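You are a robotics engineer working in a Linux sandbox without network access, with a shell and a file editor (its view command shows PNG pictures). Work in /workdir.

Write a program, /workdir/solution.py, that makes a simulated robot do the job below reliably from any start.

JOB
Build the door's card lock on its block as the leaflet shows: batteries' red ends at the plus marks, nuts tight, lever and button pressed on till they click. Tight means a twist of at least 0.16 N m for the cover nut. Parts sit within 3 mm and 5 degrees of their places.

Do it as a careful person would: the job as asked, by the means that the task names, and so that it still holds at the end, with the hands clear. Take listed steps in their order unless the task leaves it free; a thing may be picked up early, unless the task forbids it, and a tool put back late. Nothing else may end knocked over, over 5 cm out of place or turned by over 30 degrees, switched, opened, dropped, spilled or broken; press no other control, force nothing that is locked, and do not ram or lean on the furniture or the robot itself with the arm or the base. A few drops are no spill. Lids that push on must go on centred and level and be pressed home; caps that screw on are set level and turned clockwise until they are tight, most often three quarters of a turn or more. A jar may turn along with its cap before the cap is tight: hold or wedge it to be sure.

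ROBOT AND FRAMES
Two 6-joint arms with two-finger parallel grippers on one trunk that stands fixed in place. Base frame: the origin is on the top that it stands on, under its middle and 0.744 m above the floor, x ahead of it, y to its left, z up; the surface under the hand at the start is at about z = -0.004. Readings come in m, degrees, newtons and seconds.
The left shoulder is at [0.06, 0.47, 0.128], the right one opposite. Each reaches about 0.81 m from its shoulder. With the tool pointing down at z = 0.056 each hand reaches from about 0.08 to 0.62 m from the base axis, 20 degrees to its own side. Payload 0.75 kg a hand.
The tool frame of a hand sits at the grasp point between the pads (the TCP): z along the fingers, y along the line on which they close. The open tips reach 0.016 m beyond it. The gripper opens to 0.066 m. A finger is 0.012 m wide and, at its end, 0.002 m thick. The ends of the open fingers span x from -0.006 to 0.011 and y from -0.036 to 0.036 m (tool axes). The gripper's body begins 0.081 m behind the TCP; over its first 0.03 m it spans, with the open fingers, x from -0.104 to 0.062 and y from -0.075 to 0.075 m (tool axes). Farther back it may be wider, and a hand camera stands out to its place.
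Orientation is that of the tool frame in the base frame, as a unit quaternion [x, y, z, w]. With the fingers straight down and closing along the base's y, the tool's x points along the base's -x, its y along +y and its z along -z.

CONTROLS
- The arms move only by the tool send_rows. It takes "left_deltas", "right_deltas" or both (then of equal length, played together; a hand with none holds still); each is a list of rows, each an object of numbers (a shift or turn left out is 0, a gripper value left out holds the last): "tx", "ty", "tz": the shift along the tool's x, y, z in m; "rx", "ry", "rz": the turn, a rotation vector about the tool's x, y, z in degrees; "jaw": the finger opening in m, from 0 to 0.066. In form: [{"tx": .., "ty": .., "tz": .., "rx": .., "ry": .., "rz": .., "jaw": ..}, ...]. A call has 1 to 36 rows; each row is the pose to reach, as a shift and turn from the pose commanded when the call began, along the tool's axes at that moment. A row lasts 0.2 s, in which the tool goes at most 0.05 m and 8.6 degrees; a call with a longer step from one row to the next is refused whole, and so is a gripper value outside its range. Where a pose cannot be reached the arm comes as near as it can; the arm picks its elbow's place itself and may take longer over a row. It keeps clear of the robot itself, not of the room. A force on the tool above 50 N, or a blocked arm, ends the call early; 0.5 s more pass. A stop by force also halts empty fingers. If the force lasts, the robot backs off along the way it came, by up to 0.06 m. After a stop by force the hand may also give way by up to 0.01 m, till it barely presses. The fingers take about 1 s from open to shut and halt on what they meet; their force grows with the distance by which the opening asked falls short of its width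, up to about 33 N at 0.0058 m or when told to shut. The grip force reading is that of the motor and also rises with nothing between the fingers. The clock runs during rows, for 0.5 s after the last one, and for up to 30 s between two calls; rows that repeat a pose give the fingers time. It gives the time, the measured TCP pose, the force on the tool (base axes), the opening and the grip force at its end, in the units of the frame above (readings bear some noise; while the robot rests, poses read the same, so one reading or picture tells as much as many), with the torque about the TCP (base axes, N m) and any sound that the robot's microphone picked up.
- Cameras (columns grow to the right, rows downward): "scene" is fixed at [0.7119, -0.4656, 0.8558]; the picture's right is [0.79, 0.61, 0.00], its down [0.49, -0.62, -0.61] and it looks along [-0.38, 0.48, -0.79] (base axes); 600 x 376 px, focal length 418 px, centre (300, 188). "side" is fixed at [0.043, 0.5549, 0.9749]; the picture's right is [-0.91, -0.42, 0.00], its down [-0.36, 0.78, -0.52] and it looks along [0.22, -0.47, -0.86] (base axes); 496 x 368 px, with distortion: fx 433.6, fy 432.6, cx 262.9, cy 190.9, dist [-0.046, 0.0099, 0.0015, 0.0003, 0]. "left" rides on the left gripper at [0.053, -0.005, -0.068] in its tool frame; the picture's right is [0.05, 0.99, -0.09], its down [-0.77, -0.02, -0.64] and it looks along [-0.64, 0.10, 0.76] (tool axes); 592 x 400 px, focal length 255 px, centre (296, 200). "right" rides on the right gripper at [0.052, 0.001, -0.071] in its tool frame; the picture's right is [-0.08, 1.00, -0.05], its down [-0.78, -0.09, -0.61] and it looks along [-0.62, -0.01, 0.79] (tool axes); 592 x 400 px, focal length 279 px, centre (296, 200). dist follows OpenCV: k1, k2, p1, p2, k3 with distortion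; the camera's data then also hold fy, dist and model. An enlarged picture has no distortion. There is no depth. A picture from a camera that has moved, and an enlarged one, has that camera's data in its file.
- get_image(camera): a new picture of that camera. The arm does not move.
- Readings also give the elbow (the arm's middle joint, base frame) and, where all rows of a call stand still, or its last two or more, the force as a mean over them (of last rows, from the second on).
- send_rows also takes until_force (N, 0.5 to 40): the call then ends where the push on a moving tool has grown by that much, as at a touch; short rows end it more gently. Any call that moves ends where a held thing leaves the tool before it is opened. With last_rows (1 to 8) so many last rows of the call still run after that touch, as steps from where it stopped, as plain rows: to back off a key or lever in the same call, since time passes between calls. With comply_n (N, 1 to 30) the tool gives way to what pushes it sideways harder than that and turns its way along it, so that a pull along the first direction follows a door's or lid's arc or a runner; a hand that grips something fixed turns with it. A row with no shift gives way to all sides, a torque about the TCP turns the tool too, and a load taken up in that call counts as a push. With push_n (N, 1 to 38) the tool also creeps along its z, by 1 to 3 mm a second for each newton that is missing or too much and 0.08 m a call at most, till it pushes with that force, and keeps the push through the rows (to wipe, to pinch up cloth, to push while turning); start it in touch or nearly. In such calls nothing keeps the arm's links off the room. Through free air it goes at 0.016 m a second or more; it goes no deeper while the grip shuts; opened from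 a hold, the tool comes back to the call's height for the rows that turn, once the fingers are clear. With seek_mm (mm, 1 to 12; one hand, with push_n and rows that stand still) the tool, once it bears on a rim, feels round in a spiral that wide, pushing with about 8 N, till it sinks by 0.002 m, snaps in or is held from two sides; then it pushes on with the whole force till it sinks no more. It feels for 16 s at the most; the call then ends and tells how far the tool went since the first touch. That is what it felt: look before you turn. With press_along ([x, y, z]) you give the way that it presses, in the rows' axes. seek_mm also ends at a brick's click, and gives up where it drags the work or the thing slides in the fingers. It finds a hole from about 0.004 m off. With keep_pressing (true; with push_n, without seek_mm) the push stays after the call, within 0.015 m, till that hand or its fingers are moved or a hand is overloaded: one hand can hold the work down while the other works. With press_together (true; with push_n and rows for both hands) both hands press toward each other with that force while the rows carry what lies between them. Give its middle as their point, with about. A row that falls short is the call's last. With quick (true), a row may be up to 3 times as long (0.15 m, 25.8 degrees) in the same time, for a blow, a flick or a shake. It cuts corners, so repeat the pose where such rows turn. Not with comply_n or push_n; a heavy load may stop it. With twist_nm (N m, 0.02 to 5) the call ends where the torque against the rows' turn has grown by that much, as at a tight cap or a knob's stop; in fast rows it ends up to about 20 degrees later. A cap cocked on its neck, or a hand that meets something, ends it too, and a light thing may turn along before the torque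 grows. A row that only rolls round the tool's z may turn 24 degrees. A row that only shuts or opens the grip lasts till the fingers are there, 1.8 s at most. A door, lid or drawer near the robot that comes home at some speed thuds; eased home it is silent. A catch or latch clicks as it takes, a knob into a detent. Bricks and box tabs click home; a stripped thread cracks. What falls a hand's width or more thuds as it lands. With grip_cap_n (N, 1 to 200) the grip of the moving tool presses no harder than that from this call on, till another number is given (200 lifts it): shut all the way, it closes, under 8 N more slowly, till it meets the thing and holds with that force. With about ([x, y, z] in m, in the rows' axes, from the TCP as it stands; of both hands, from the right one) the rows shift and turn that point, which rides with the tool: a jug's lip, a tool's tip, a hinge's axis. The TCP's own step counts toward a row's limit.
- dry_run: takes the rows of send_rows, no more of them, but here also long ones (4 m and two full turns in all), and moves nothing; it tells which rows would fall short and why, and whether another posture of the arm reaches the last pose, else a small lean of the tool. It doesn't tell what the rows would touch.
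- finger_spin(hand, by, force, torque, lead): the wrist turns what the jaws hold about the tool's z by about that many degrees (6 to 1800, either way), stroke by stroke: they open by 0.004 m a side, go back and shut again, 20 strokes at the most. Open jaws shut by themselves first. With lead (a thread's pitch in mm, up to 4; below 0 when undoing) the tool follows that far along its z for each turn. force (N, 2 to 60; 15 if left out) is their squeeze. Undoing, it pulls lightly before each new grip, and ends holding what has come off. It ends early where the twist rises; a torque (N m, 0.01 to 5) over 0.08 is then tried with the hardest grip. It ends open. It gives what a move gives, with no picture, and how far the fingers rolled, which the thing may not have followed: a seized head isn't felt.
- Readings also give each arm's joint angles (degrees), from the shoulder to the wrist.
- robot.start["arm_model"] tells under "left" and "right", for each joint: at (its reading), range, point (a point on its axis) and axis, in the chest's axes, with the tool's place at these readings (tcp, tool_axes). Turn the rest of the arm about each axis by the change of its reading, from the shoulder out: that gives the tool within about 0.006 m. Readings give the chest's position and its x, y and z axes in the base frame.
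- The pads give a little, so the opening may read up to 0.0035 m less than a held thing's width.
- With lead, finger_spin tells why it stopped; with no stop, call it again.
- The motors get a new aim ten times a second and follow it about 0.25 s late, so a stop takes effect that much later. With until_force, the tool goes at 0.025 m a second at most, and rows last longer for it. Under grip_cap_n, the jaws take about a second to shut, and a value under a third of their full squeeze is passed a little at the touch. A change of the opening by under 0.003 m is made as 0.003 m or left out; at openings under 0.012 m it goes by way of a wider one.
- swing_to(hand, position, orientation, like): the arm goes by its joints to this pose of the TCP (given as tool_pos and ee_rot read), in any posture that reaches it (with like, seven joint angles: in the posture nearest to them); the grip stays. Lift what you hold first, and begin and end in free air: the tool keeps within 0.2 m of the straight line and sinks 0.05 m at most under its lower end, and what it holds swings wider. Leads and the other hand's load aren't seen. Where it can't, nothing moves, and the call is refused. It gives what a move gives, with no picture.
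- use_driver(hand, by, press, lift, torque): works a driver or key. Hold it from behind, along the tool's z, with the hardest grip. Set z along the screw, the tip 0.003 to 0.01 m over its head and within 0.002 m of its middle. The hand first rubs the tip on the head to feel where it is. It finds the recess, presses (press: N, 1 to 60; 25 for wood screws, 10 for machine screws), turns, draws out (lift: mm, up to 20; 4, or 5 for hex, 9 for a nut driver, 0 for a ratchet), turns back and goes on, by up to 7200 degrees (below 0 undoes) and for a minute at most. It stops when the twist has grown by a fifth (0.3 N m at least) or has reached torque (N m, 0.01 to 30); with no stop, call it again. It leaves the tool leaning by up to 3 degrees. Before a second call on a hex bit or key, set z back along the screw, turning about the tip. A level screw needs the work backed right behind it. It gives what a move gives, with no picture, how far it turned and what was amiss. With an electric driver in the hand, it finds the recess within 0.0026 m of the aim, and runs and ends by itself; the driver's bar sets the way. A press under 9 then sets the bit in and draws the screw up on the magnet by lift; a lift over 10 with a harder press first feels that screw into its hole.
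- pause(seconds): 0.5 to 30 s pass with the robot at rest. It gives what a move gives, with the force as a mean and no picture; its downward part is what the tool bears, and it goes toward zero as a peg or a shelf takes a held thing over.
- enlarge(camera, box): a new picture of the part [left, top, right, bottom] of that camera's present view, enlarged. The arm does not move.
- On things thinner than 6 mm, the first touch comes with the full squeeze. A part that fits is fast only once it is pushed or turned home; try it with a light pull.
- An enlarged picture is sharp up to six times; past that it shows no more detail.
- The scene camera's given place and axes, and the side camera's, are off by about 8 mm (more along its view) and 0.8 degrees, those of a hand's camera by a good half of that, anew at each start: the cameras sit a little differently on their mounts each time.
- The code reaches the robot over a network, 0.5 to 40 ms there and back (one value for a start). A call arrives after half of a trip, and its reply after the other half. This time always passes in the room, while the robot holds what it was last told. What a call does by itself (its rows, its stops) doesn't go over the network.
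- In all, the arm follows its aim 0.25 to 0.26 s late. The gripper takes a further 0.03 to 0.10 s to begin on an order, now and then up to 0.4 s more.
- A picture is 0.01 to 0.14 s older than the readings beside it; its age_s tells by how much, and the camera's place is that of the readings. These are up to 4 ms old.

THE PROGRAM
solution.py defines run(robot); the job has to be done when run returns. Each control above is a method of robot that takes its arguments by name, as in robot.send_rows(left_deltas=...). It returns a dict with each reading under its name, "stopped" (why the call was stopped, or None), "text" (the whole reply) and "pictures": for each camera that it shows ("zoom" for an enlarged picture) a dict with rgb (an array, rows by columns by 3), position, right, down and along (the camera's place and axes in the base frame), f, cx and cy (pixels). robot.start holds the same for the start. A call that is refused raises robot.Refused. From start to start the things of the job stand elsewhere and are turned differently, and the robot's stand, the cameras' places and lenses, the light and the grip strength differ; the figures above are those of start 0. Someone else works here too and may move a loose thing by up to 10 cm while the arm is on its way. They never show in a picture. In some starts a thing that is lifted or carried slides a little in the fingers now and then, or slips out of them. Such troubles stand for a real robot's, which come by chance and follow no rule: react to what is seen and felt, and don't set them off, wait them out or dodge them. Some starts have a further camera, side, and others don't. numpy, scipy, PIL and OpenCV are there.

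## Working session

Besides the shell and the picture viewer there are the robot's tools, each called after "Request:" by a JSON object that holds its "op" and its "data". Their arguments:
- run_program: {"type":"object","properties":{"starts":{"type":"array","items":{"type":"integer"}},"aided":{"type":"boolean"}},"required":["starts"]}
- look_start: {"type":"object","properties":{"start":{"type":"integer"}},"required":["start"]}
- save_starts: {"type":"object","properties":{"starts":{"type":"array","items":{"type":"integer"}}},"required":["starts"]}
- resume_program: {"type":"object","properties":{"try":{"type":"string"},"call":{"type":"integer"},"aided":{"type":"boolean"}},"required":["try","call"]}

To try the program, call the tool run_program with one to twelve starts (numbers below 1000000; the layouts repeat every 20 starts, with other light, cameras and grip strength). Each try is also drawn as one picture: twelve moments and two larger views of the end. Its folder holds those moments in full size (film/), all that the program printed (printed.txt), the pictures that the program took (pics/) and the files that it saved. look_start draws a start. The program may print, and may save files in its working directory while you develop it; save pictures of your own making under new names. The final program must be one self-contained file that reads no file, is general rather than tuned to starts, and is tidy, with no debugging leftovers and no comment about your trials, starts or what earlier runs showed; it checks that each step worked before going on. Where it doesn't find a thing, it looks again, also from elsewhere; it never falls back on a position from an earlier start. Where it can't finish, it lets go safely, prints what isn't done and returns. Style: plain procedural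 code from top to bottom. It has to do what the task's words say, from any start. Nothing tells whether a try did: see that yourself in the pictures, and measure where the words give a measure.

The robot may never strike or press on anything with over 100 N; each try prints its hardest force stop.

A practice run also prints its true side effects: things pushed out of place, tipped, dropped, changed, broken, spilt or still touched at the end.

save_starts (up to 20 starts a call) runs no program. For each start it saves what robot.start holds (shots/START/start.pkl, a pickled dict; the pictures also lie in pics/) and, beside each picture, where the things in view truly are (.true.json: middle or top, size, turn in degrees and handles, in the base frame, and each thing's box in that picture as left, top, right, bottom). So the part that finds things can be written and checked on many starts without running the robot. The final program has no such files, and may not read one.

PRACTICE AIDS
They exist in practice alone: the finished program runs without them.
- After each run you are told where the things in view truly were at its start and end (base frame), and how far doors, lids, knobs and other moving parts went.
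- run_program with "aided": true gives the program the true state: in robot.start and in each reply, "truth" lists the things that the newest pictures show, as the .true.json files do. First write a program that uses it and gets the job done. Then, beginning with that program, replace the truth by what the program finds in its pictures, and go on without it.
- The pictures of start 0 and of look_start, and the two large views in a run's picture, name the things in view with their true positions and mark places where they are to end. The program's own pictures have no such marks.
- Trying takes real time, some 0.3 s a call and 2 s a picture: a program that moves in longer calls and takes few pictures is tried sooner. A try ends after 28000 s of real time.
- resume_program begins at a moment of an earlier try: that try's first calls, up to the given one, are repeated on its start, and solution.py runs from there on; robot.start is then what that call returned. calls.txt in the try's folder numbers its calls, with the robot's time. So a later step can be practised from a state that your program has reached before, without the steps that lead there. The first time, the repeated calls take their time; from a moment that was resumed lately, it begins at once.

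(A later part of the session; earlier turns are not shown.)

```bash
cd /workdir && rm -f v/a.png; cd runs/043_start110; python3 ../../dev/mont.py ../../v/a.png o0603_h_nut.jpg o0614_m_nut.jpg o0705_m_nut.jpg o0902_m_nut.jpg o1458_m_nut.jpg o1481_m_nut.jpg -c 3 -s 0.8; cd ../..; cat src/h_find.py
```

```text
# ---------------------------------------------------------------- finding the loose parts

SURVEY = ((0.14, 0.25, -10, 0), (0.25, 0.25, 3, 0), (0.37, 0.25, 12, 0), (0.51, 0.25, 25, 0),
          (0.32, 0.42, 12, -50), (0.2, 0.1, 22, -75), (0.42, 0.08, 30, -50), (0.5, 0.45, 20, 0))


def survey_pose(arm, spot, slant, yaw):
    """The tool's pose that has a spot in the middle of the camera's free half, looking along a heading at a slant from straight down."""
    facing = turn(EZ, yaw) @ turn(EY, -slant - 19) @ frame(np.column_stack([EY, EX, -EZ]), (0, 0, 0))
    return shift(spot) @ facing @ shift(0, 0.107, -0.312) @ inverse(arm['mount'])


def squared(kind, pose):
    """The same pose, with a round part's free turn chosen so that its y axis lies level."""
    if kind == 'battery':
        side = unit(np.cross(EZ, pose[:3, 0]))
        upright = np.column_stack([pose[:3, 0], side, np.cross(pose[:3, 0], side)])
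        return frame(upright, middle_of(kind, pose)) @ shift(-np.array(PARTS[kind]['middle']) * MM)
    if PARTS[kind]['period'] == 0 and pose[2, 2] < 0.98:
        return pose @ turn(EZ, wrap(heading(pose[2, :2]), 180))
    return pose


def nearest_turn(kind, pose, like):
    """Of the poses that look the same as this one, that which is nearest to another."""
    period, apart = PARTS[kind]['period'], heading((inverse(pose) @ like)[:2, 0])
    return pose @ turn(EZ, period * round(apart / period) if period else apart)


def postures(work, kind, spot):
    """The poses in which a part can rest with its middle over a spot."""
    part, turns = PARTS[kind], []
    for rest, period in [(np.eye(4), part['period'])] + [(turn(EX, by), 360) for by in part.get('tips', ())]:
        turns += [turn(EZ, yaw) @ rest for yaw in np.arange(0, period or 1, np.clip(0.25 / part['body']['radius'], 3, 15))]
    inside = on_board(work, spot + np.array([0 * EX, EX, EY]) * MM)
    if -part['body']['radius'] - 10 * MM < inside[0] < 12 * MM:
        edge = np.cross(np.r_[inside[1:] - inside[0], 0], EZ)
        turns += [turn(edge, by) @ rest for by in part.get('overhangs', ()) for rest in turns if rest[2, 2] > 0.999]
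    return [rested(work, kind, shift(spot) @ rest @ shift(-np.array(part['middle']) * MM)) for rest in turns]


def screens_for(work, arm, spot, skip):
    """What may hide a spot from the hand's camera, with poses in the camera's frame."""
    camera = camera_at(arm)
    sight = np.linspace(spot, camera[:3, 3], 12)
    near = [(body, pose) for body, pose in obstacles(work, skip)
            if body is not BOARD and body is not TABLE and outside(carry(inverse(pose), sight), body).min() < 0.07]
    return [finger_screen(arm)] + [(body, inverse(camera) @ pose, 0.0) for body, pose in near]


def settled(work, kind, pose):
    """The pose in which a part comes to rest from about this one, or None if it would fall far over."""
    points, middle = carry(pose, PARTS[kind]['body']['points']), middle_of(kind, pose)
    ground = np.full(len(points), work['board'][2, 3] + TABLE_TOP * MM)
    for body, place in ((BOARD, work['board']), (BLOCK, work['block']), (FIXTURES, work['board']))[:2 if kind == 'spindle' else 3]:
        for planes in body['planes']:
            top = place[2, 3] + planes[planes[:, 2].argmax(), 3]
            over = outside(carry(inverse(place), points), {'planes': planes[None, planes[:, 2] == 0]}) < 0
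            ground = np.where(over & (points[:, 2] > top - 6 * MM), np.maximum(ground, top), ground)
    levers = np.c_[np.ones(len(points)), points[:, :2] - middle[:2]]
    lowest = linprog([1, 0, 0], -levers / MM, (points[:, 2] - ground) / MM, bounds=[(-0.01, 0.01), (-0.2, 0.2), (-0.2, 0.2)])
    if not lowest.success or np.abs(lowest.x[1:]).max() > 0.199:
        return None
    rise, slope_x, slope_y = lowest.x
    return shift(middle + rise * EZ) @ lean(EZ, np.array([-slope_x, -slope_y, 1])) @ shift(-middle) @ pose


def hue_at(picture, pixels):
    """The names of the hues at some pixels; 'glare' where the picture is burnt out."""
    hues, tones = (sample(picture[key], pixels[None])[0] for key in ('hues', 'tones'))
    nearest = np.linalg.norm(hues[:, None] - np.array(list(HUES.values())), axis=2).argmin(1)
    return np.where(tones.min(1) > 0.6 * picture['tones'][::8, ::8].max(), 'glare', np.array(list(HUES))[nearest])


def paint_share(picture, kind, seen):
    """How well a part at this pose (camera frame) has its colours, from 0 to 1."""
    names = [(hue_at(picture, project(picture, carry(seen, points))), hue) for hue, points in PAINT[kind]]
    return np.mean([min(1.5 * np.mean(found == hue) + 0.9 * np.mean(found == 'glare'), 1) for found, hue in names])


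def socket_share(picture, kind, seen):
    """How well the end that faces the camera bears out which way round a part with a blind hole is, from 0 to 1."""
    facing = seen[:3, 2] @ unit(seen[:3, 3])
    if 'socket' not in PARTS[kind] or abs(facing) < 0.25:
        return 1.0
    size, height = PARTS[kind]['socket']
    circle = ring(0, 0, size, 0 if facing > 0 else height)[:, :3]
    inner, outer = sample(picture['tones'], project(picture, carry(seen, [circle * (by, by, 1) for by in (0.55, 1.6)]))).sum(2)
    hole = np.clip((np.mean(inner < 0.6 * outer) - 0.6) / 0.25, 0, 1)
    return hole if facing > 0 else 1 - hole


def likeness(picture, kind, seen, screens):
    """A score up to 1 for how well a picture shows a part's edges, colours and ends at this pose (camera frame)."""
    looks = min(paint_share(picture, kind, seen), socket_share(picture, kind, seen))
    return support(picture, PARTS[kind]['body'], seen, screens) * (0.4 + 0.6 * looks)


def fit_loose(picture, kind, pose, camera, screens, reach, tilt):
    """Fits a part that rests at about this pose (base frame), give or take a tilt.  Gives its pose and a score up to 1."""
    body, seen = PARTS[kind]['body'], inverse(camera) @ pose
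    seen = fit([picture], body, seen, screens, reach, stiffness(10, 1.5, 15, tilt, camera[2, :3], seen[:3, :3] @ body['middle']))[0]
    return squared(kind, camera @ seen), likeness(picture, kind, seen, screens)


def look_for(work, picture, camera, kind, spot, radius, screens):
    """The best fit of a part within a radius of a spot, rather upright than tipped: its pose and score."""
    poses, eye = postures(work, kind, spot), inverse(camera)
    ground = eye @ shift(middle_of(kind, poses[0]))
    cell = max(0.8 * MM, PARTS[kind]['body']['radius'] / 60, ground[2, 3] / picture['f'], radius / 40)
    by_tilt, fits = {}, []
    for match, pose in search(picture, PARTS[kind]['body'], [eye @ pose for pose in poses], ground, radius, cell, screens, None):
        by_tilt.setdefault(round(angle(pose[:3, 2], eye[:3, 2])), []).append((match, pose))
    for tries in by_tilt.values():
        for _, pose in sorted(tries[:10], key=lambda t: -t[0] * (0.4 + 0.6 * paint_share(picture, kind, t[1])))[:3]:
            fits.append(fit_loose(picture, kind, rested(work, kind, camera @ pose), camera, screens, max(3 * MM, 2 * cell), 5))
    return max(fits, key=lambda f: f[1] * (1 if f[0][2, 2] > 0.7 else 0.88), default=(None, 0))


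def at_height(eye, points, height):
    """Where the sight lines to some points pass a height."""
    return eye + (points - eye) * (height - eye[2]) / (points[..., 2:] - eye[2])


def behind(eye, points, body, pose, margin):
    return hidden(carry(inverse(pose), points), carry(inverse(pose), eye), body, margin)


def new_view(work, arm, picture):
    """A picture with those of its edges that nothing known accounts for, as points on the board's plane with their grain."""
    camera, field = camera_at(arm), grain(picture['tones'], np.ones((1, 1)))
    rows, columns = 2 * np.array(np.nonzero(np.linalg.norm(field[::2, ::2], axis=2) > 0.4))
    sights = np.c_[(np.c_[columns, rows] - picture['centre']) / picture['f'], np.ones(len(rows))]
    eye, fingers = camera[:3, 3], (finger_screen(arm)[0], tool_at(arm))
    points = at_height(eye, carry(camera, sights), work['board'][2, 3] + BOARD_TOP * MM)
    stray = (np.abs(points[:, :2] - (0.36, 0)) < (0.33, 0.6)).all(1)
    stray &= (on_board(work, points) > 7 * MM) | ~behind(eye, points, BOARD, work['board'], 4 * MM)
    cramped = (np.abs(rows / len(field) - 0.5) > 0.42) | (np.abs(sights[:, 0]) > 0.85) | behind(eye, points, *fingers, 7 * MM)
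    view = {'picture': picture, 'arm': dict(arm), 'eye': eye, 'points': points, 'stray': stray, 'sightings': [], 'tried': {},
            'grain': field[rows, columns] @ (1, 1j), 'worth': np.where(cramped, 0.25, 1)}
    for body, pose in [fingers] + obstacles(work)[2:]:
        account_for(view, body, pose, (12 if body is ROBOT_FEET else 2 if body is fingers[0] else 5) * MM)
    return view


def account_for(view, body, pose, margin):
    stray = view['stray']
    stray[stray] = ~behind(view['eye'], view['points'][stray], body, pose, margin)


def busiest(view, tried):
    """The untried point round which stray edges crowd the most in more than one direction, and how much they do."""
    points, grains, worth = (view[key][view['stray']] for key in ('points', 'grain', 'worth'))
    if len(points) < 8:
        return 0, None
    near = cKDTree(points[::4]).sparse_distance_matrix(cKDTree(points), 14 * MM, output_type='coo_matrix').astype(bool).tocsr()
    crowd = (near @ np.abs(grains) - np.abs(near @ grains)) * worth[::4]
    for point in tried:
        crowd *= np.linalg.norm(points[::4] - point, axis=1) > 22 * MM
    return crowd.max(), points[::4][crowd.argmax()]


def identify(work, view, point, kinds):
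    """Which of these kinds of part is seen towards a point on the board's plane: its score, kind and pose."""
    picture, camera, best = view['picture'], camera_at(view['arm']), (0, None, None)
    points, grains = view['points'][view['stray']], view['grain'][view['stray']]
    near = np.linalg.norm(points - point, axis=1) < 24 * MM
    hues = hue_at(picture, project(picture, carry(inverse(camera), point + dots(range(-30, 31, 3), range(-30, 31, 3), 0))))
    screens = screens_for(work, view['arm'], point, ())
    for kind in kinds:
        body, hue = PARTS[kind]['body'], PAINT[kind][0][0]
        if (hues == hue).sum() >= 2 or hue == 'plain':
            spot = at_height(view['eye'], point, point[2] + PARTS[kind]['middle'][2] * MM)
            pose, score = look_for(work, picture, camera, kind, spot, body['radius'], screens)
            if score > 0.1 and np.linalg.norm((middle_of(kind, pose) - spot)[:2]) > 5 * MM:
                again = look_for(work, picture, camera, kind, middle_of(kind, pose), 10 * MM, screens)
                pose, score = max((pose, score), again, key=lambda f: f[1])
            if score > best[0]:
                own = behind(view['eye'], points, body, pose, 4 * MM)
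                crowd = np.abs(grains[own]).sum() - abs(grains[own].sum())
                best = max(best, (score * min(own[near].mean() / 0.8, 1) * min(crowd / 30, 1), kind, pose), key=lambda b: b[0])
    return best


def missing(work):
    return [item for item in work['items'] if item['pose'] is None]


def book(work, views, sighting, strictness=1.0):
    """Takes a sighting for a missing part, if it is good enough and its place is not taken.  Says whether it did."""
    score, kind, pose = sighting
    item = next((item for item in missing(work) if item['kind'] == kind), None)
    solid = [(body, place) for body, place in obstacles(work)[2:] if body is not FIXTURES or kind != 'spindle']
    if item is None or score < strictness * SURE[kind] or clearance(body_of(item), pose, solid, 0) < -4 * MM:
        return False
    item['pose'] = pose
    for view in views:
        account_for(view, body_of(item), pose, 7 * MM)
    return True


def look_by_stand(work, view):
    """The best fit of the spindle in its stand or beside it: its pose and score."""
    spots = carry(work['board'], dots((0, -21, 21), (0, -21, 21), 0) + np.r_[SPINDLE_STAND, 0] * MM)
    camera, screens = camera_at(view['arm']), screens_for(work, view['arm'], spots[0], ())
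    fits = [look_for(work, view['picture'], camera, 'spindle', spot, (12 if beside else 4) * MM, screens) for beside, spot in enumerate(spots)]
    return max(fits, key=lambda f: f[1])


def study_views(work, views, strictness):
    """Books the missing parts that these views show.  The small plain ones, which a bit of another part may mimic, come last."""
    if any(item['kind'] == 'spindle' for item in missing(work)):
        pose, score = max((look_by_stand(work, view) for view in views if not view['tried']), key=lambda f: f[1], default=(None, 0))
        book(work, views, (score, 'spindle', pose))
    for small in (False, True):
        while kinds := sorted({item['kind'] for item in missing(work) if (item['kind'] in ('spindle', 'nut', 'button')) == small}):
            (crowd, point), view = max(((busiest(view, view['tried'].setdefault(small, [])), view) for view in views), key=lambda pair: pair[0][0])
            if crowd < 10:
                break
            view['tried'][small].append(point)
            view['sightings'].append(identify(work, view, point, kinds))
            book(work, views, view['sightings'][-1])
        for sighting in sorted((sighting for view in views for sighting in view['sightings']), key=lambda sighting: -sighting[0]):
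            book(work, views, sighting, strictness)


def reachable_view(arm, spot):
    """A survey pose for a spot that this arm reaches, or None."""
    poses = (survey_pose(arm, spot, slant, yaw * arm['side']) for yaw in (0, -45, -90, 45) for slant in (5, 15, -8, 28))
    return next((pose for pose in poses if joint_room(joints_for(arm, pose)) > 5), None)


def find_parts(work, last_seen=None):
    """Looks over the table till no part is missing, beginning where one was last seen."""
    stops = [(arm, np.array([x, y * arm['side'], 0]), slant, yaw * arm['side'])
             for some in (SURVEY[:4], SURVEY[4:]) for arm in work['arms'].values() for x, y, slant, yaw in some]
    if last_seen is not None:
        stops.sort(key=lambda stop: np.linalg.norm(stop[1] - last_seen) + (stop[1][1] * last_seen[1] < 0))
    stops = [(arm, survey_pose(arm, *rest)) for arm, *rest in stops]
    if last_seen is not None:
        stops.insert(0, (stops[0][0], reachable_view(stops[0][0], last_seen * (1, 1, 0))))
    views = []
    for count, (arm, pose) in enumerate(stops, 1):
        if pose is None or joint_room(joints_for(arm, pose)) < 0:
            continue
        take_turn(work, arm)
        arm['jaw'] = OPEN
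        travel(work, arm, pose)
        views.append(new_view(work, arm, panorama(arm)))
        if last_seen is not None or count >= 8:
            study_views(work, views, 0.7 if count > 2 else 0.85)
        if not missing(work):
            return
    study_views(work, views, 0.5)


def look_from_elsewhere(work, arm, spot):
    """Moves the hand to where it sees a spot from near by, and from another side than now."""
    things, eye, options = obstacles(work), camera_at(arm)[:3, 3], []
    for pose in (view_pose(arm, spot, yaw, tilt, 0, 0.18) for yaw in range(0, 360, 30) for tilt in (-30, -15, 0)):
        if angle((pose @ arm['mount'])[:3, 3] - spot, eye - spot) > 15:
            effort = strain(arm, pose, 0) + np.abs(joints_for(arm, pose) - arm['q']).max() / 60
            options.append((effort, functools.partial(squeeze, arm, lifted(pose, -12 * MM), OPEN, things), pose))
    pose = cheapest(options)[1]
    if pose is None:
        raise Trouble('there is no place to look from')
    take_turn(work, arm)
    arm['jaw'] = OPEN
    travel(work, arm, pose)


def measure(work, arm, item, last_score=0):
    """Looks at a loose part from where the hand is and updates its pose.  Gives a score for the sighting, 0 if it is not there."""
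    kind, camera = item['kind'], camera_at(arm)
    spot = middle_of(kind, item['pose'])
    picture, screens = snap(arm, around(carry(item['pose'], body_of(item)['points']), 12 * MM)), screens_for(work, arm, spot, [item])
    fits = [fit_loose(picture, kind, item['pose'], camera, screens, 2.5 * MM, 3)]
    if fits[0][1] < 0.9 * last_score or not last_score:
        fits.append(look_for(work, picture, camera, kind, spot, 20 * MM, screens))
    if 'socket' in PARTS[kind]:
        flipped = [pose @ shift(0, 0, PARTS[kind]['socket'][1] * MM) @ turn(EY, 180) for pose, score in fits if score]
        fits += [fit_loose(picture, kind, rested(work, kind, pose), camera, screens, 2.5 * MM, 3) for pose in flipped]
    pose, score = max(fits, key=lambda f: f[1] and f[1] * (0.8 if angle(f[0][:3, 2], item['pose'][:3, 2]) > 120 else 1))
    twins = [fit_loose(picture, kind, pose @ turn(EZ, by), camera, screens, 2.5 * MM, 3) for by in PARTS[kind].get('twins', ())]
    pose, score = max([(pose, score)] + [twin for twin in twins if twin[1] > score + 0.05 * last_score], key=lambda f: f[1])
    if score < 0.7 * SURE[kind]:
        return 0
    at_rest = settled(work, kind, pose)
    if at_rest is not None:
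        at_rest, rest_score = fit_loose(picture, kind, at_rest, camera, screens, 2.5 * MM, 0.15)
        pose = at_rest if rest_score > 0.8 * score else pose
    item['pose'] = squared(kind, nearest_turn(kind, pose, item['pose']))
    return score
```

View /workdir/v/a.png

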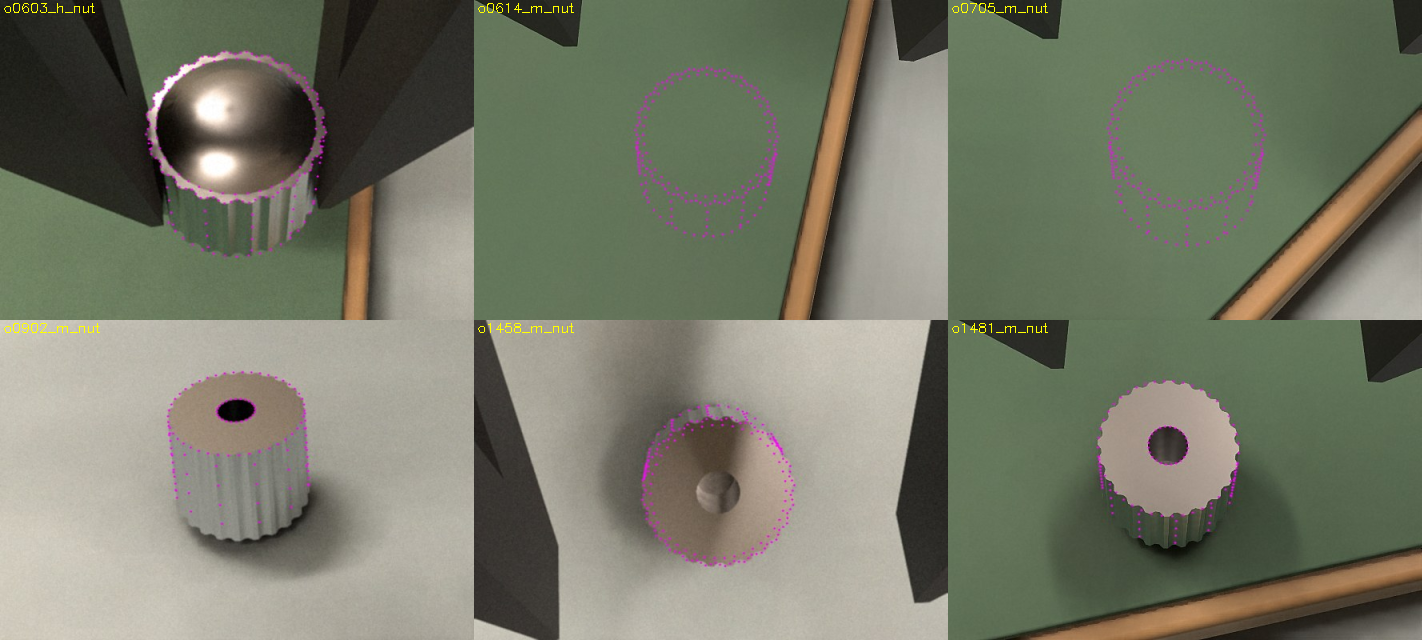

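```bash
cd /workdir; grep -n "RELEASE_GAP\|LIGHT_GRIP" src/*.py; grep -H "thud" runs/0[2-4]*/log.txt | cut -c1-200; sed -n '598,625p' runs/043_start110/calls.txt | cut -c1-220; ls runs/043_start110/film
```

```text
src/e_arm.py:9:OPEN, FULL_GRIP, LIGHT_GRIP = 0.066, 200, 12
src/g_plan.py:5:PICK_RISE, APPROACH_GAP, RELEASE_GAP = 48 * MM, 13 * MM, 5 * MM
src/g_plan.py:130:    return cheapest([(cost + strain(arm, pose @ hold, goal['hover'], goal.get('roll', 0)), functools.partial(squeeze, arm, pose @ hold, width + RELEASE_GAP, things), pose)
src/i_work.py:36:    set_jaw(arm, 0, FULL_GRIP if stop is goal or 'weight' in PARTS[kind] else LIGHT_GRIP)
src/i_work.py:145:        set_jaw(arm, held['width'] + PARTS[held['item']['kind']].get('release gap', RELEASE_GAP) + wider)
runs/033_start66/log.txt:[104 208s]    reply send_rows {'grip_cap_n': 200} None heard: thud
runs/043_start110/log.txt:[620 1043s]    reply send_rows {} None heard: thud
runs/043_start110/log.txt:[715 1213s]    reply send_rows {} None heard: thud
598 995.8 s send_rows
599 997.7 s send_rows
600 999.7 s send_rows
601 999.7 s enlarge
602 1004.2 s send_rows
603 1004.2 s enlarge
604 1006.2 s send_rows
605 1008.2 s send_rows
606 1009.1 s send_rows
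607 1010.2 s send_rows
608 1012.0 s send_rows
609 1016.5 s pause
610 1019.0 s send_rows
611 1024.5 s send_rows
612 1025.6 s send_rows
613 1031.0 s send_rows
614 1031.0 s enlarge
615 1032.3 s send_rows
616 1035.2 s send_rows
617 1039.0 s send_rows
618 1039.0 s enlarge
619 1039.0 s enlarge
620 1043.2 s send_rows
621 1043.2 s enlarge
622 1043.3 s enlarge
623 1046.9 s send_rows
624 1050.8 s send_rows
625 1050.9 s enlarge
00_0s.png
01_51s.png
02_108s.png
03_201s.png
04_281s.png
05_405s.png
06_636s.png
07_876s.png
08_1080s.png
09_1267s.png
10_1581s.png
11_1797s.png
```

```bash
cd /workdir && cat src/e_arm.py
```

```text
# ---------------------------------------------------------------- the arms

UPPER_ARM, FOREARM, HAND_LENGTH, ELBOW_SET = np.hypot(0.06, 0.3), 0.3, 0.1997, np.degrees(np.arctan2(0.06, 0.3))
JOINT_LOW, JOINT_HIGH = np.array([-170, -100, 8, -170, 8, -171]), np.array([170, 67, 174, 170, 122, 171])
LEAST_REVERSAL = np.array([0.04, 0.15, 0.15, 0.12, 0.12, 0.2])
JOINT_STIFFNESS = np.array([3.4, 3.5, 3.5, 1.4, 2.0, 1.0])  # N m per degree
DOWN = turn(EY, 180)
OPEN, FULL_GRIP, LIGHT_GRIP = 0.066, 200, 12


class Trouble(Exception):
    """A step went wrong in a way that calls for a fresh look and another attempt."""


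def spin(axis, degrees):
    c, s = np.cos(np.radians(degrees)), np.sin(np.radians(degrees))
    return np.array([[c, -s, 0], [s, c, 0], [0, 0, 1]] if axis == 'z' else [[c, 0, s], [0, 1, 0], [-s, 0, c]])


def forward(arm, q):
    """The tool's pose that the robot reckons from six joint angles."""
    waist = spin('z', arm['sense'] * q[0])
    forearm = waist @ spin('y', q[1] + q[2])
    tool = forearm @ spin('z', arm['sense'] * q[3]) @ spin('y', q[4]) @ spin('z', arm['sense'] * q[5])
    upper = waist @ spin('y', q[1] + ELBOW_SET)
    return frame(tool, arm['shoulder'] + upper[:, 2] * UPPER_ARM + forearm[:, 2] * FOREARM + tool[:, 2] * HAND_LENGTH)


def backward(arm, T):
    """The joint angles for a reckoned pose, elbow up; beyond reach, those of the stretched arm."""
    wrist = T[:3, 3] - T[:3, 2] * HAND_LENGTH - arm['shoulder']
    far, waist = np.linalg.norm(wrist), heading(wrist)
    line_of_sight = np.degrees(np.arccos(wrist[2] / far))
    upper, lower = (np.degrees(np.arccos(np.clip((a * a + far * far - b * b) / (2 * a * far), -1, 1)))
                    for a, b in ((UPPER_ARM, FOREARM), (FOREARM, UPPER_ARM)))
    rest = (spin('z', waist) @ spin('y', line_of_sight + lower)).T @ T[:3, :3]
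    return np.array([arm['sense'] * waist, line_of_sight - upper - ELBOW_SET, upper + lower + ELBOW_SET,
                     arm['sense'] * heading(rest[:2, 2]), np.degrees(np.arccos(np.clip(rest[2, 2], -1, 1))),
                     arm['sense'] * heading((-rest[2, 0], rest[2, 1]))])


def tool_at(arm, q=None):
    """Where the tool truly is at these joint readings (by default the present ones)."""
    return arm['trim'] @ shift(arm['base']) @ forward(arm, (arm['q'] if q is None else q) + arm['offsets'])


def joints_for(arm, T):
    return backward(arm, shift(-arm['base']) @ inverse(arm['trim']) @ T) - arm['offsets']


def joint_room(q):
    """How many degrees the joints are from their limits; a nearly stretched elbow counts as one."""
    return min((q - JOINT_LOW).min(), (JOINT_HIGH - q).min(), q[2] - 32)


def give(arm, q, force):
    """By how many degrees each joint gives way to a downward force on the tool."""
    heights = np.array([forward(arm, q + 0.1 * step)[2, 3] for step in np.eye(6)])
    return -force * (heights - forward(arm, q)[2, 3]) / np.radians(0.1) / JOINT_STIFFNESS


def softness(arm, q):
    """By how many degrees each joint sags under the arm and its load, and by how many its friction holds it back."""
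    forearm = np.sin(np.radians(q[1] + q[2]))
    tool = forward(arm, q * (0, 1, 1, 1, 1, 1))[0, 2]
    elbow_load = FOREARM * forearm + 0.08 * tool
    shoulder_load = elbow_load + 1.3 * UPPER_ARM * np.sin(np.radians(q[1] + ELBOW_SET))
    sag = np.array([0, 2.1 * shoulder_load, 1.4 * elbow_load, 0, 0, 0]) + (give(arm, q, arm['load']) if arm['load'] else 0)
    return sag, np.array([0.12, 0.1 + 0.55 * abs(sag[1]), 0.42, 0.15, 0.25, 0.15])


def new_arm(robot, name):
    start, picture = robot.start, robot.start['pictures'][name]
    side = 1 if name == 'left' else -1
    arm = {'robot': robot, 'name': name, 'side': side, 'sense': -side, 'shoulder': np.array([0.06, 0.47 * side, 0.128]),
           'offsets': np.zeros(6), 'base': np.zeros(3), 'trim': np.eye(4), 'held': None, 'load': 0, 'clicked': False, 'jaw': OPEN, 'barred': {},
           'lens': {key: picture[key] for key in ('f', 'cx', 'cy')}, 'size': np.array(picture['rgb'].shape[1::-1]),
           'lag': np.zeros((6, 2)), 'doubt': np.tile(np.diag([0.3, 0.1]) ** 2, (6, 1, 1)), 'way': np.zeros(6)}
    read(arm, start)
    axes = Rotation.from_matrix(np.column_stack([picture['right'], picture['down'], picture['along']])).as_matrix()
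    arm['mount'] = inverse(forward(arm, arm['q'])) @ frame(axes, picture['position'])
    lose_track(arm)
    return arm


def read(arm, reply):
    name = arm['name']
    rough = forward(arm, np.delete(reply[name + '_joint angles'], 2))
    arm['q'] = backward(arm, frame(rough[:3, :3], reply[name + '_tool_pos']))
    arm['opening'], arm['force'], arm['torque'] = reply[name + '_opening'], np.array(reply[name + '_force']), reply[name + '_wrist_torque']
    for sound in re.findall('snap|click|pop', ' '.join(re.findall('heard:.*', reply['text']))):
        arm['clicked'] = sound != 'pop'
    return reply


def aim_for(arm, q, way):
    """The command that brings the joints to q when they come to it in these directions."""
    sag, friction = softness(arm, q)
    return q - sag - arm['lag'][:, 0] + way * (friction + arm['lag'][:, 1])


def lose_track(arm):
    """After the robot has changed its own command, reckons that command from the readings."""
    arm['command'] = aim_for(arm, arm['q'], arm['way'])
    arm['lost'] = True


def regain_track(arm):
    """In free air, gives the robot its command afresh, so that rows count from a known pose again."""
    arm['way'] = np.zeros(6)
    arm['command'] = aim_for(arm, arm['q'], arm['way'])
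    pose = forward(arm, arm['command'])
    try:
        read(arm, arm['robot'].swing_to(hand=arm['name'], position=pose[:3, 3].tolist(), like=np.insert(arm['q'], 2, 0).tolist(),
                                        orientation=Rotation.from_matrix(pose[:3, :3]).as_quat().tolist()))
        arm['lost'] = False
    except arm['robot'].Refused:
        arm['doubt'][:, 0, 0] += 0.3 ** 2


def learn_lag(arm, travel):
    """Updates each moved joint's sag and friction from where it came to rest (a small Kalman filter)."""
    surprise = aim_for(arm, arm['q'], arm['way']) - arm['command']
    for j in np.flatnonzero(travel > 0):
        doubt, seen = arm['doubt'][j], np.array([1, -arm['way'][j]])
        doubt += np.diag([0.03, 0.01]) ** 2 * (1 + min(np.linalg.norm(travel), 60) / 3)
        gain = doubt @ seen / (seen @ doubt @ seen + 0.06 ** 2)
        arm['lag'][j] += gain * surprise[j]
        doubt -= np.outer(gain, seen @ doubt)


def rows_between(start, poses):
    """Rows, as send_rows takes them, from a commanded pose to further ones."""
    steps = [gap(np.eye(4), inverse(start) @ T) for T in poses]
    return [dict(zip(('tx', 'ty', 'tz', 'rx', 'ry', 'rz'), map(float, np.r_[s[:3], np.degrees(s[3:])]))) for s in steps]


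def ask(arm, control, **options):
    try:
        return getattr(arm['robot'], control)(**options)
    except arm['robot'].Refused as refusal:
        raise Trouble(f'the robot refused a call ({refusal})')


def send(arm, rows, **options):
    """Sends rows.  One that falls short counts as a stop."""
    reply = read(arm, ask(arm, 'send_rows', **{arm['name'] + '_deltas': rows}, **options))
    return dict(reply, stopped=reply['stopped'] or 'out of reach') if 'out of reach' in reply['text'] else reply


def drive(arm, aims, **options):
    """Sends joint commands, a row each.  Gives the last reply."""
    for first in range(0, len(aims), 36):
        some = aims[first:first + 36]
        rows = rows_between(forward(arm, arm['command']), [forward(arm, aim) for aim in some])
        reply = send(arm, [dict(row, jaw=arm['jaw']) for row in rows], **options)
        arm['command'] = some[-1]
        if reply['stopped']:
            lose_track(arm)
            if arm['held'] and 'left the tool' in reply['stopped']:
                raise Trouble(f"the {arm['held']['item']['kind']} slipped out of the fingers")
            break
    return reply


def ramp(start, end, pace=0.7):
    return list(np.linspace(start, end, 2 + int(np.abs(end - start).max() / pace))[1:])


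def follow(arm, path, free=True, **options):
    """Takes the joints through a list of readings, a row each, making up for their sag and friction.

    free says that nothing is touched on the way."""
    q, command, aims = arm['q'], arm['command'], []
    travel = np.abs(np.array(path) - q).max(0)
    stirred = travel > np.where((path[-1] - q) * arm['way'] < 0, LEAST_REVERSAL, 0.04)
    for goal in path:
        arm['way'] = np.where(stirred & (np.abs(goal - q) > 1e-3), np.sign(goal - q), arm['way'])
        aims = aims or ramp(command, np.where(stirred, aim_for(arm, q, arm['way']), command))
        aims.append(np.where(stirred, aim_for(arm, goal, arm['way']), command))
        q = goal
    reply = drive(arm, aims + aims[-1:], **options)
    if free and not reply['stopped']:
        learn_lag(arm, travel * stirred)
    return reply


def press(arm, goal, force):
    """Aims for a pose, and so far beyond it with each joint that the tool bears straight down with about this force."""
    q = joints_for(arm, goal)
    beyond = give(arm, q, force)
    arm['way'] = np.sign(np.round(q + beyond - arm['q'], 1))
    aim = aim_for(arm, q, arm['way']) + beyond
    return drive(arm, ramp(arm['command'], aim, 0.5) + [aim] * 2)


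def relax(arm):
    """Takes all push off the tool, leaving it where it is."""
    arm['way'] = np.zeros(6)
    return drive(arm, ramp(arm['command'], aim_for(arm, arm['q'], arm['way']), 1.0))


def eased(count):
    """Shares of a way, one for each row, that start and end gently."""
    steps = np.minimum(np.minimum(np.arange(count) + 1, 0.6 * np.arange(count, 0, -1)), 2)
    return np.cumsum(steps) / steps.sum()


def straight(arm, goal, pace=0.012):
    """Joint readings along the straight line to a pose, at about pace metres a row."""
    start = tool_at(arm)
    step = gap(start, goal)
    count = int(max(np.linalg.norm(step[:3]) / pace, np.degrees(np.linalg.norm(step[3:])) / 4) * 1.2) + 2
    path = [joints_for(arm, nudge(start, step * share)) for share in eased(count)]
    if min(map(joint_room, path)) < min(joint_room(arm['q']), 0) - 3 or np.abs(np.diff([arm['q'], *path], axis=0)).max() > 25:
        raise Trouble('a pose is out of reach')
    return path


def sweep(arm, start, goal):
    """Joint readings evenly from one posture to another."""
    poses = [forward(arm, start + (goal - start) * share) for share in np.linspace(0, 1, 7)]
    steps = np.array([gap(a, b) for a, b in zip(poses, poses[1:])])
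    rows = 6 * max(np.linalg.norm(steps[:, :3], axis=1).max() / 0.03, np.degrees(np.linalg.norm(steps[:, 3:], axis=1).max()) / 6.5)
    return [start + (goal - start) * share for share in eased(int(rows) + 3)]


def glide(arm, goal, pace=0.012, free=True):
    return follow(arm, straight(arm, goal, pace), free)


def settle(arm, goal, within, pace=0.008):
    """Glides to a pose through free air, and again while the tool is farther from it than within (m)."""
    for _ in range(4):
        if glide(arm, goal, pace)['stopped']:
            raise Trouble('the hand met something')
        if np.linalg.norm(gap(tool_at(arm), goal)[:3] * (1, 1, 0.7)) < within:
            return


def set_jaw(arm, opening, force=FULL_GRIP):
    arm['jaw'] = float(np.clip(opening, 0, OPEN))
    return send(arm, [{'jaw': arm['jaw']}] * 2, grip_cap_n=force)


def roll(arm, by):
    """Turns the wrist alone, clockwise as seen from behind."""
    reply = send(arm, [{'rz': float(a)} for a in ramp(0, by, 22)])
    arm['command'] = arm['command'] + (0, 0, 0, 0, 0, arm['sense'] * by)
    arm['way'][5] = arm['sense'] * np.sign(by)
    if reply['stopped']:
        lose_track(arm)


def twist_on(arm, count):
    """The twist against a clockwise roll (N m), as a mean of the last reading and so many more."""
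    torques = [arm['torque']] + [send(arm, [{'rz': 0}])[arm['name'] + '_wrist_torque'] for _ in range(count)]
    return -np.mean(torques, axis=0) @ forward(arm, arm['q'])[:3, 2]
```

```bash
cd /workdir && cat src/d_parts.py | sed -n 60,195p
```

```text
def lever_shape():
    """The lever mirrors too much to be fitted by its tones, so it goes by hue; its short ends count twice."""
    handle = box(0, -44.4, 21.2, 110.3, 22, 36, 3)
    ends = mark(handle['edges'][np.abs(handle['edges'][:, 3]) > 0.9])
    return dict(shape(disc(0, 0, 42, 0, 3.4), disc(0, 0, 24, 8, 22, rims=''), handle, ends), by='hues')


def grip(width, low, height, yaws, x=0, y=0, fits=True, cant=0):
    """A way to hold a part: the fingers close at these yaws, on a line that slopes by cant, bear on it at this height and reach down to low.

    fits says that the part can go into the lock in this grip; any other serves only to move it to a free spot."""
    return {'width': width * MM, 'low': low * MM, 'at': np.array([x, y, height]) * MM, 'yaws': yaws, 'fits': fits, 'cant': cant}


ALONG, ACROSS, ROUND = (0, 180), (90, 270), tuple(np.arange(0, 360, 15))

# period: the turn about z that leaves a part as it was, 0 for any.  twins: further turns that leave it looking nearly so.
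# middle: its middle (mm).  tips, overhangs: the tilts at which it can also rest, on the flat and over the board's edge.
# socket: the size of a blind hole in its foot, and the height of the opposite face.  top: where it is pressed home.
PARTS = {
    'spindle': {
        'body': shape(box(0, 0, 7.7, 7.7, 0, 68, 0, 'sides bottom'), patch(0, 0, 7.3, 7.3, 68)),
        'period': 90, 'middle': (0, 0, 34), 'tips': (90,), 'grips': [grip(8, 50, 58, ALONG + ACROSS)]},
    'cassette': {
        'body': shape(disc(0, 0, 43.8, 0, 11.2, rims='bottom'), round_hole(0, 0, 42.5, 12), patch(0, 0, 8.7, 8.7, 12)),
        'period': 90, 'twins': (22.5, 45, 67.5), 'middle': (0, 0, 6), 'overhangs': (16, 24, 32), 'weight': 0.8, 'grips': [grip(44, 2, 7, ROUND)]},
    'bush': {
        'body': shape(disc(0, 0, 24, 0, 13), round_hole(0, 0, 6.85, 13)),
        'period': 0, 'middle': (0, 0, 6.5), 'tips': (90,), 'overhangs': (30, 42), 'grips': [grip(24, 2.5, 8, ROUND)]},
    'wheel': {
        'body': shape(disc(0, 0, 31, 0, 12, rims=''), toothed(32.1, 28.15, 16, 0.26, 0.75, 12), patch(0, 0, 8.7, 8.7, 12)),
        'period': 90, 'twins': (22.5, 45, 67.5), 'middle': (0, 0, 6), 'overhangs': (23, 33),
        'grips': [grip(31, 2, 7, tuple(np.arange(11.25, 360, 22.5)))]},
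    'motor': {
        'body': shape(box(0, 0, 21.8, 39.8, 0, 5.8), box(0, 0, 21.8, 18.8, 5.9, 21, 3.85), round_hole(0, 14.05, 5.65, 5.8),
                      round_hole(0, -14.05, 5.65, 5.8)),
        'period': 180, 'middle': (0, 0, 10.5), 'overhangs': (18, 30), 'grips': [grip(19, 11, 14.5, ALONG), grip(22, 8, 13.5, ACROSS)]},
    'circuit': {
        'body': shape(box(0, 0, 35.6, 47.7, 0, 4), box(-2, 0, 18, 22, 4, 17, 1), box(13.5, 0, 6.8, 17.8, 4, 10.9),
                      round_hole(0, 18, 5.9, 4), round_hole(0, -18, 5.9, 4),
                      *[patch(x, y, 4.1, 2.1, 4.9) for x in (-14, -8, 10) for y in (-20, -15, 15, 20)]),
        'period': 360, 'twins': (180,), 'middle': (0, 0, 8.5), 'overhangs': (14, 23),
        'grips': [grip(22, 7, 12, ALONG, -2), grip(18, 11.5, 14.5, ACROSS, -2, fits=False)]},
    'holder': {
        'body': holder_shape(), 'period': 360, 'twins': (90, 180, 270), 'middle': (0, 0, 7.7), 'overhangs': (11, 18),
        'grips': [grip(54, 2, 6.5, ALONG), grip(57, 6, 11, ACROSS, fits=False)]},
    'battery': {
        'body': shape(*[moved(p, shift(0, 0, 7 * MM) @ turn(EY, 90)) for p in (disc(0, 0, 14, -25, 23.9), band(14, 12))]),
        'period': 360, 'twins': (180,), 'middle': (0, 0, 7), 'overhangs': (16,),
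        'grips': [grip(14, 3.5, 7, ALONG), grip(50, 3, 7, ACROSS, fits=False),
                  *[grip(14, low, 7, ALONG, x, fits=False, cant=cant) for x in (-18, 18) for low, cant in ((2.5, 0), (3.6, 13), (3.6, -13))]],
        'top': grip(0, 14, 14, ALONG)},
    'cover': {
        'body': cover_shape(), 'period': 360, 'middle': (0, 0, 21), 'weight': 4.5, 'grips': [grip(36, 32.5, 36.5, ALONG, 4)]},
    'nut': {
        'body': nut_shape(), 'period': 0, 'twins': (5, 10), 'middle': (0, 0, 8.5), 'tips': (90, 126, 180), 'overhangs': (36,),
        'socket': (5.6, 14.2), 'grips': [grip(20, 3, 8.5, ROUND)]},
    'lever': {
        'body': lever_shape(), 'period': 360, 'middle': (0, -39.5, 18), 'tips': (8, 16, 23), 'weight': 1.5, 'grips': [grip(22, 23, 29, ACROSS, 0, -16)],
        'release gap': 14 * MM, 'top': grip(0, 36, 36, ROUND, 0, -8)},
    'button': {
        'body': shape(disc(0, 0, 21.9, 0, 12, rims='bottom'), disc(0, 0, 25.9, 11.5, 23, 2.3), round_hole(0, 0, 22.5, 23),
                      round_hole(0, 0, 6.6, 0, -EZ)),
        'period': 0, 'middle': (0, 0, 11.5), 'tips': (80, 180), 'overhangs': (32,), 'socket': (6.6, 23),
        'grips': [grip(26, 10, 17, ROUND)], 'top': grip(0, 23, 23, ROUND)},
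}


def dots(xs, ys, z):
    return np.array([(x, y, z) for x in xs for y in ys]) * MM


# Shares of red, green and blue light, and points of each part that show them.
HUES = {'red': (0.72, 0.13, 0.15), 'brass': (0.55, 0.34, 0.11), 'blue': (0.1, 0.27, 0.63), 'plain': (0.33, 0.35, 0.32), 'green': (0.23, 0.51, 0.26)}
PAINT = {
    'spindle': [('plain', dots((-1, 1), (-1, 1), 68))],
    'cassette': [('plain', dots((-12, 12), (-12, 0, 12), 12))],
    'bush': [('red', dots((-6, 6), (-5, 0, 5), 9))],
    'wheel': [('plain', dots((-8, 8), (-7, 0, 7), 12))],
    'motor': [('brass', dots((-7, 7), (-17, 17), 5.8)), ('plain', dots((-5, 5), (-3, 3), 21))],
    'circuit': [('plain', dots((-6, 2), (-6, 6), 17))],
    'holder': [('red', dots((13, 21), (-21, -14.5, 14.5, 21), 4)), ('plain', dots((-4, 4), (-18, 0, 18), 4))],
    'battery': [('blue', dots((-20, -12, -4, 4), (0,), 7)), ('red', dots((17, 20), (-2, 2), 10))],
    'cover': [('brass', dots((-120, -80, -35, 90, 115), (-18, 18), 31)), ('plain', dots((0, 20, 40, 60), (-10, 10), 42))],
    'nut': [('plain', dots((-4, 4), (-4, 0, 4), 11))],
    'lever': [('brass', dots((-6, 6), (-92, -70, -48, -26, 0), 30))],
    'button': [('brass', ring(0, 0, 20, 21)[::4, :3])],
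}
# The score above which a sighting of each kind is trusted.  Half of it will do for want of a better one.
SURE = {'spindle': 0.42, 'cassette': 0.36, 'bush': 0.46, 'wheel': 0.44, 'motor': 0.44, 'circuit': 0.34, 'holder': 0.38, 'battery': 0.38,
        'cover': 0.45, 'nut': 0.3, 'lever': 0.34, 'button': 0.3}


def finger_pieces(opening, sections, edges=range(12)):
    """Both fingers in the tool's frame, from their sections: x from and to, y from and to beyond the pad, z."""
    pieces = []
    for side in (1, -1):
        rings = [(np.array([[x1, y0, z], [x0, y0, z], [x0, y1, z], [x1, y1, z]]) + (0, opening / 2 / MM, 0)) * (1, side, 1)
                 for x0, x1, y0, y1, z in sections]
        pieces += [wedge(a, b, edges) for a, b in zip(rings, rings[1:])]
    return pieces


FINGER = ((-1.2, 8.65, 0, 1.5, 16), (-14.4, 15.7, 3.7, 17.6, -20), (-21, 19, 7, 33, -42), (-24, 25, 8, 27, -62))


@functools.lru_cache(maxsize=None)
def hand_bulk(millimetres):
    """The fingers at this opening with their pads, their rail, the gripper's body, its camera and the wrist."""
    sections = ((-2.5, 9, 0, 2, 16), (-15, 17, 0, 19, -20), (-24, 25, 0, 28, -42), (-30, 30, 0, 30, -56), (-24, 24, 0, 30, -78))
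    return shape(*finger_pieces(millimetres * MM, sections), box(0, 0, 26, 160, -105, -71), box(-8, 0, 66, 52, -91, -81),
                 box(-42, 0, 148, 52, -146, -91), box(48, 0, 40, 30, -100, -64), disc(0, 0, 70, -250, -146))


def step(kind, x, y, z, entry, yaw=0, **more):
    """A step of the leaflet: where the part's foot ends up (mm), how far above that it meets its pin or hole, and how hard it is pressed."""
    return {'kind': kind, 'seat': shift(x * MM, y * MM, z * MM) @ turn(EZ, yaw), 'entry': entry * MM, 'hover': (entry + 20) * MM,
            'forces': (14, 22, 28), **more}


STEPS = [
    step('spindle', SPINDLE_X, 0, -SPINDLE_DEPTH, SPINDLE_DEPTH),
    step('cassette', SPINDLE_X, 0, 0, 68 - SPINDLE_DEPTH, on='spindle'),
    step('bush', BOLT_X, 0, 0, 38),
    step('wheel', SPINDLE_X, 0, 12, 56 - SPINDLE_DEPTH, on='spindle'),
    step('motor', -12, 0, 0, 9),
    step('circuit', 24, 0, 0, 9),
    step('holder', HOLDER_X, 0, 0, 9),
    # A battery is let go with the fingertips above the slot's walls, where they cannot wedge and lift the holder, and is then pressed home.
    *[step('battery', HOLDER_X, side * SLOT_PITCH, 3, 13, 0 if side else 180, on='holder', lowest=14.2 * MM, bite=2 * MM,
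           tilts=range(-32, 33, 8), forces=(2,)) for side in (1, 0, -1)],
    step('cover', 0, 0, -2, 24, hover=72 * MM, first_view=2, then=13 * MM, play=1.7 * MM),
    *[step('nut', side * STUD_X, 0, COVER_TOP, 10, tilts=(0,), bite=2.5 * MM, roll=140, forces=()) for side in (1, -1)],
    step('lever', SPINDLE_X, 0, COVER_TOP, 39 - SPINDLE_DEPTH, on='spindle', clicks=True, faint=True, droops=(4, 8), forces=(3, 10, 16)),
    step('button', BOLT_X, 0, COVER_TOP, 9, clicks=True, forces=(3, 10, 18, 26))]
```

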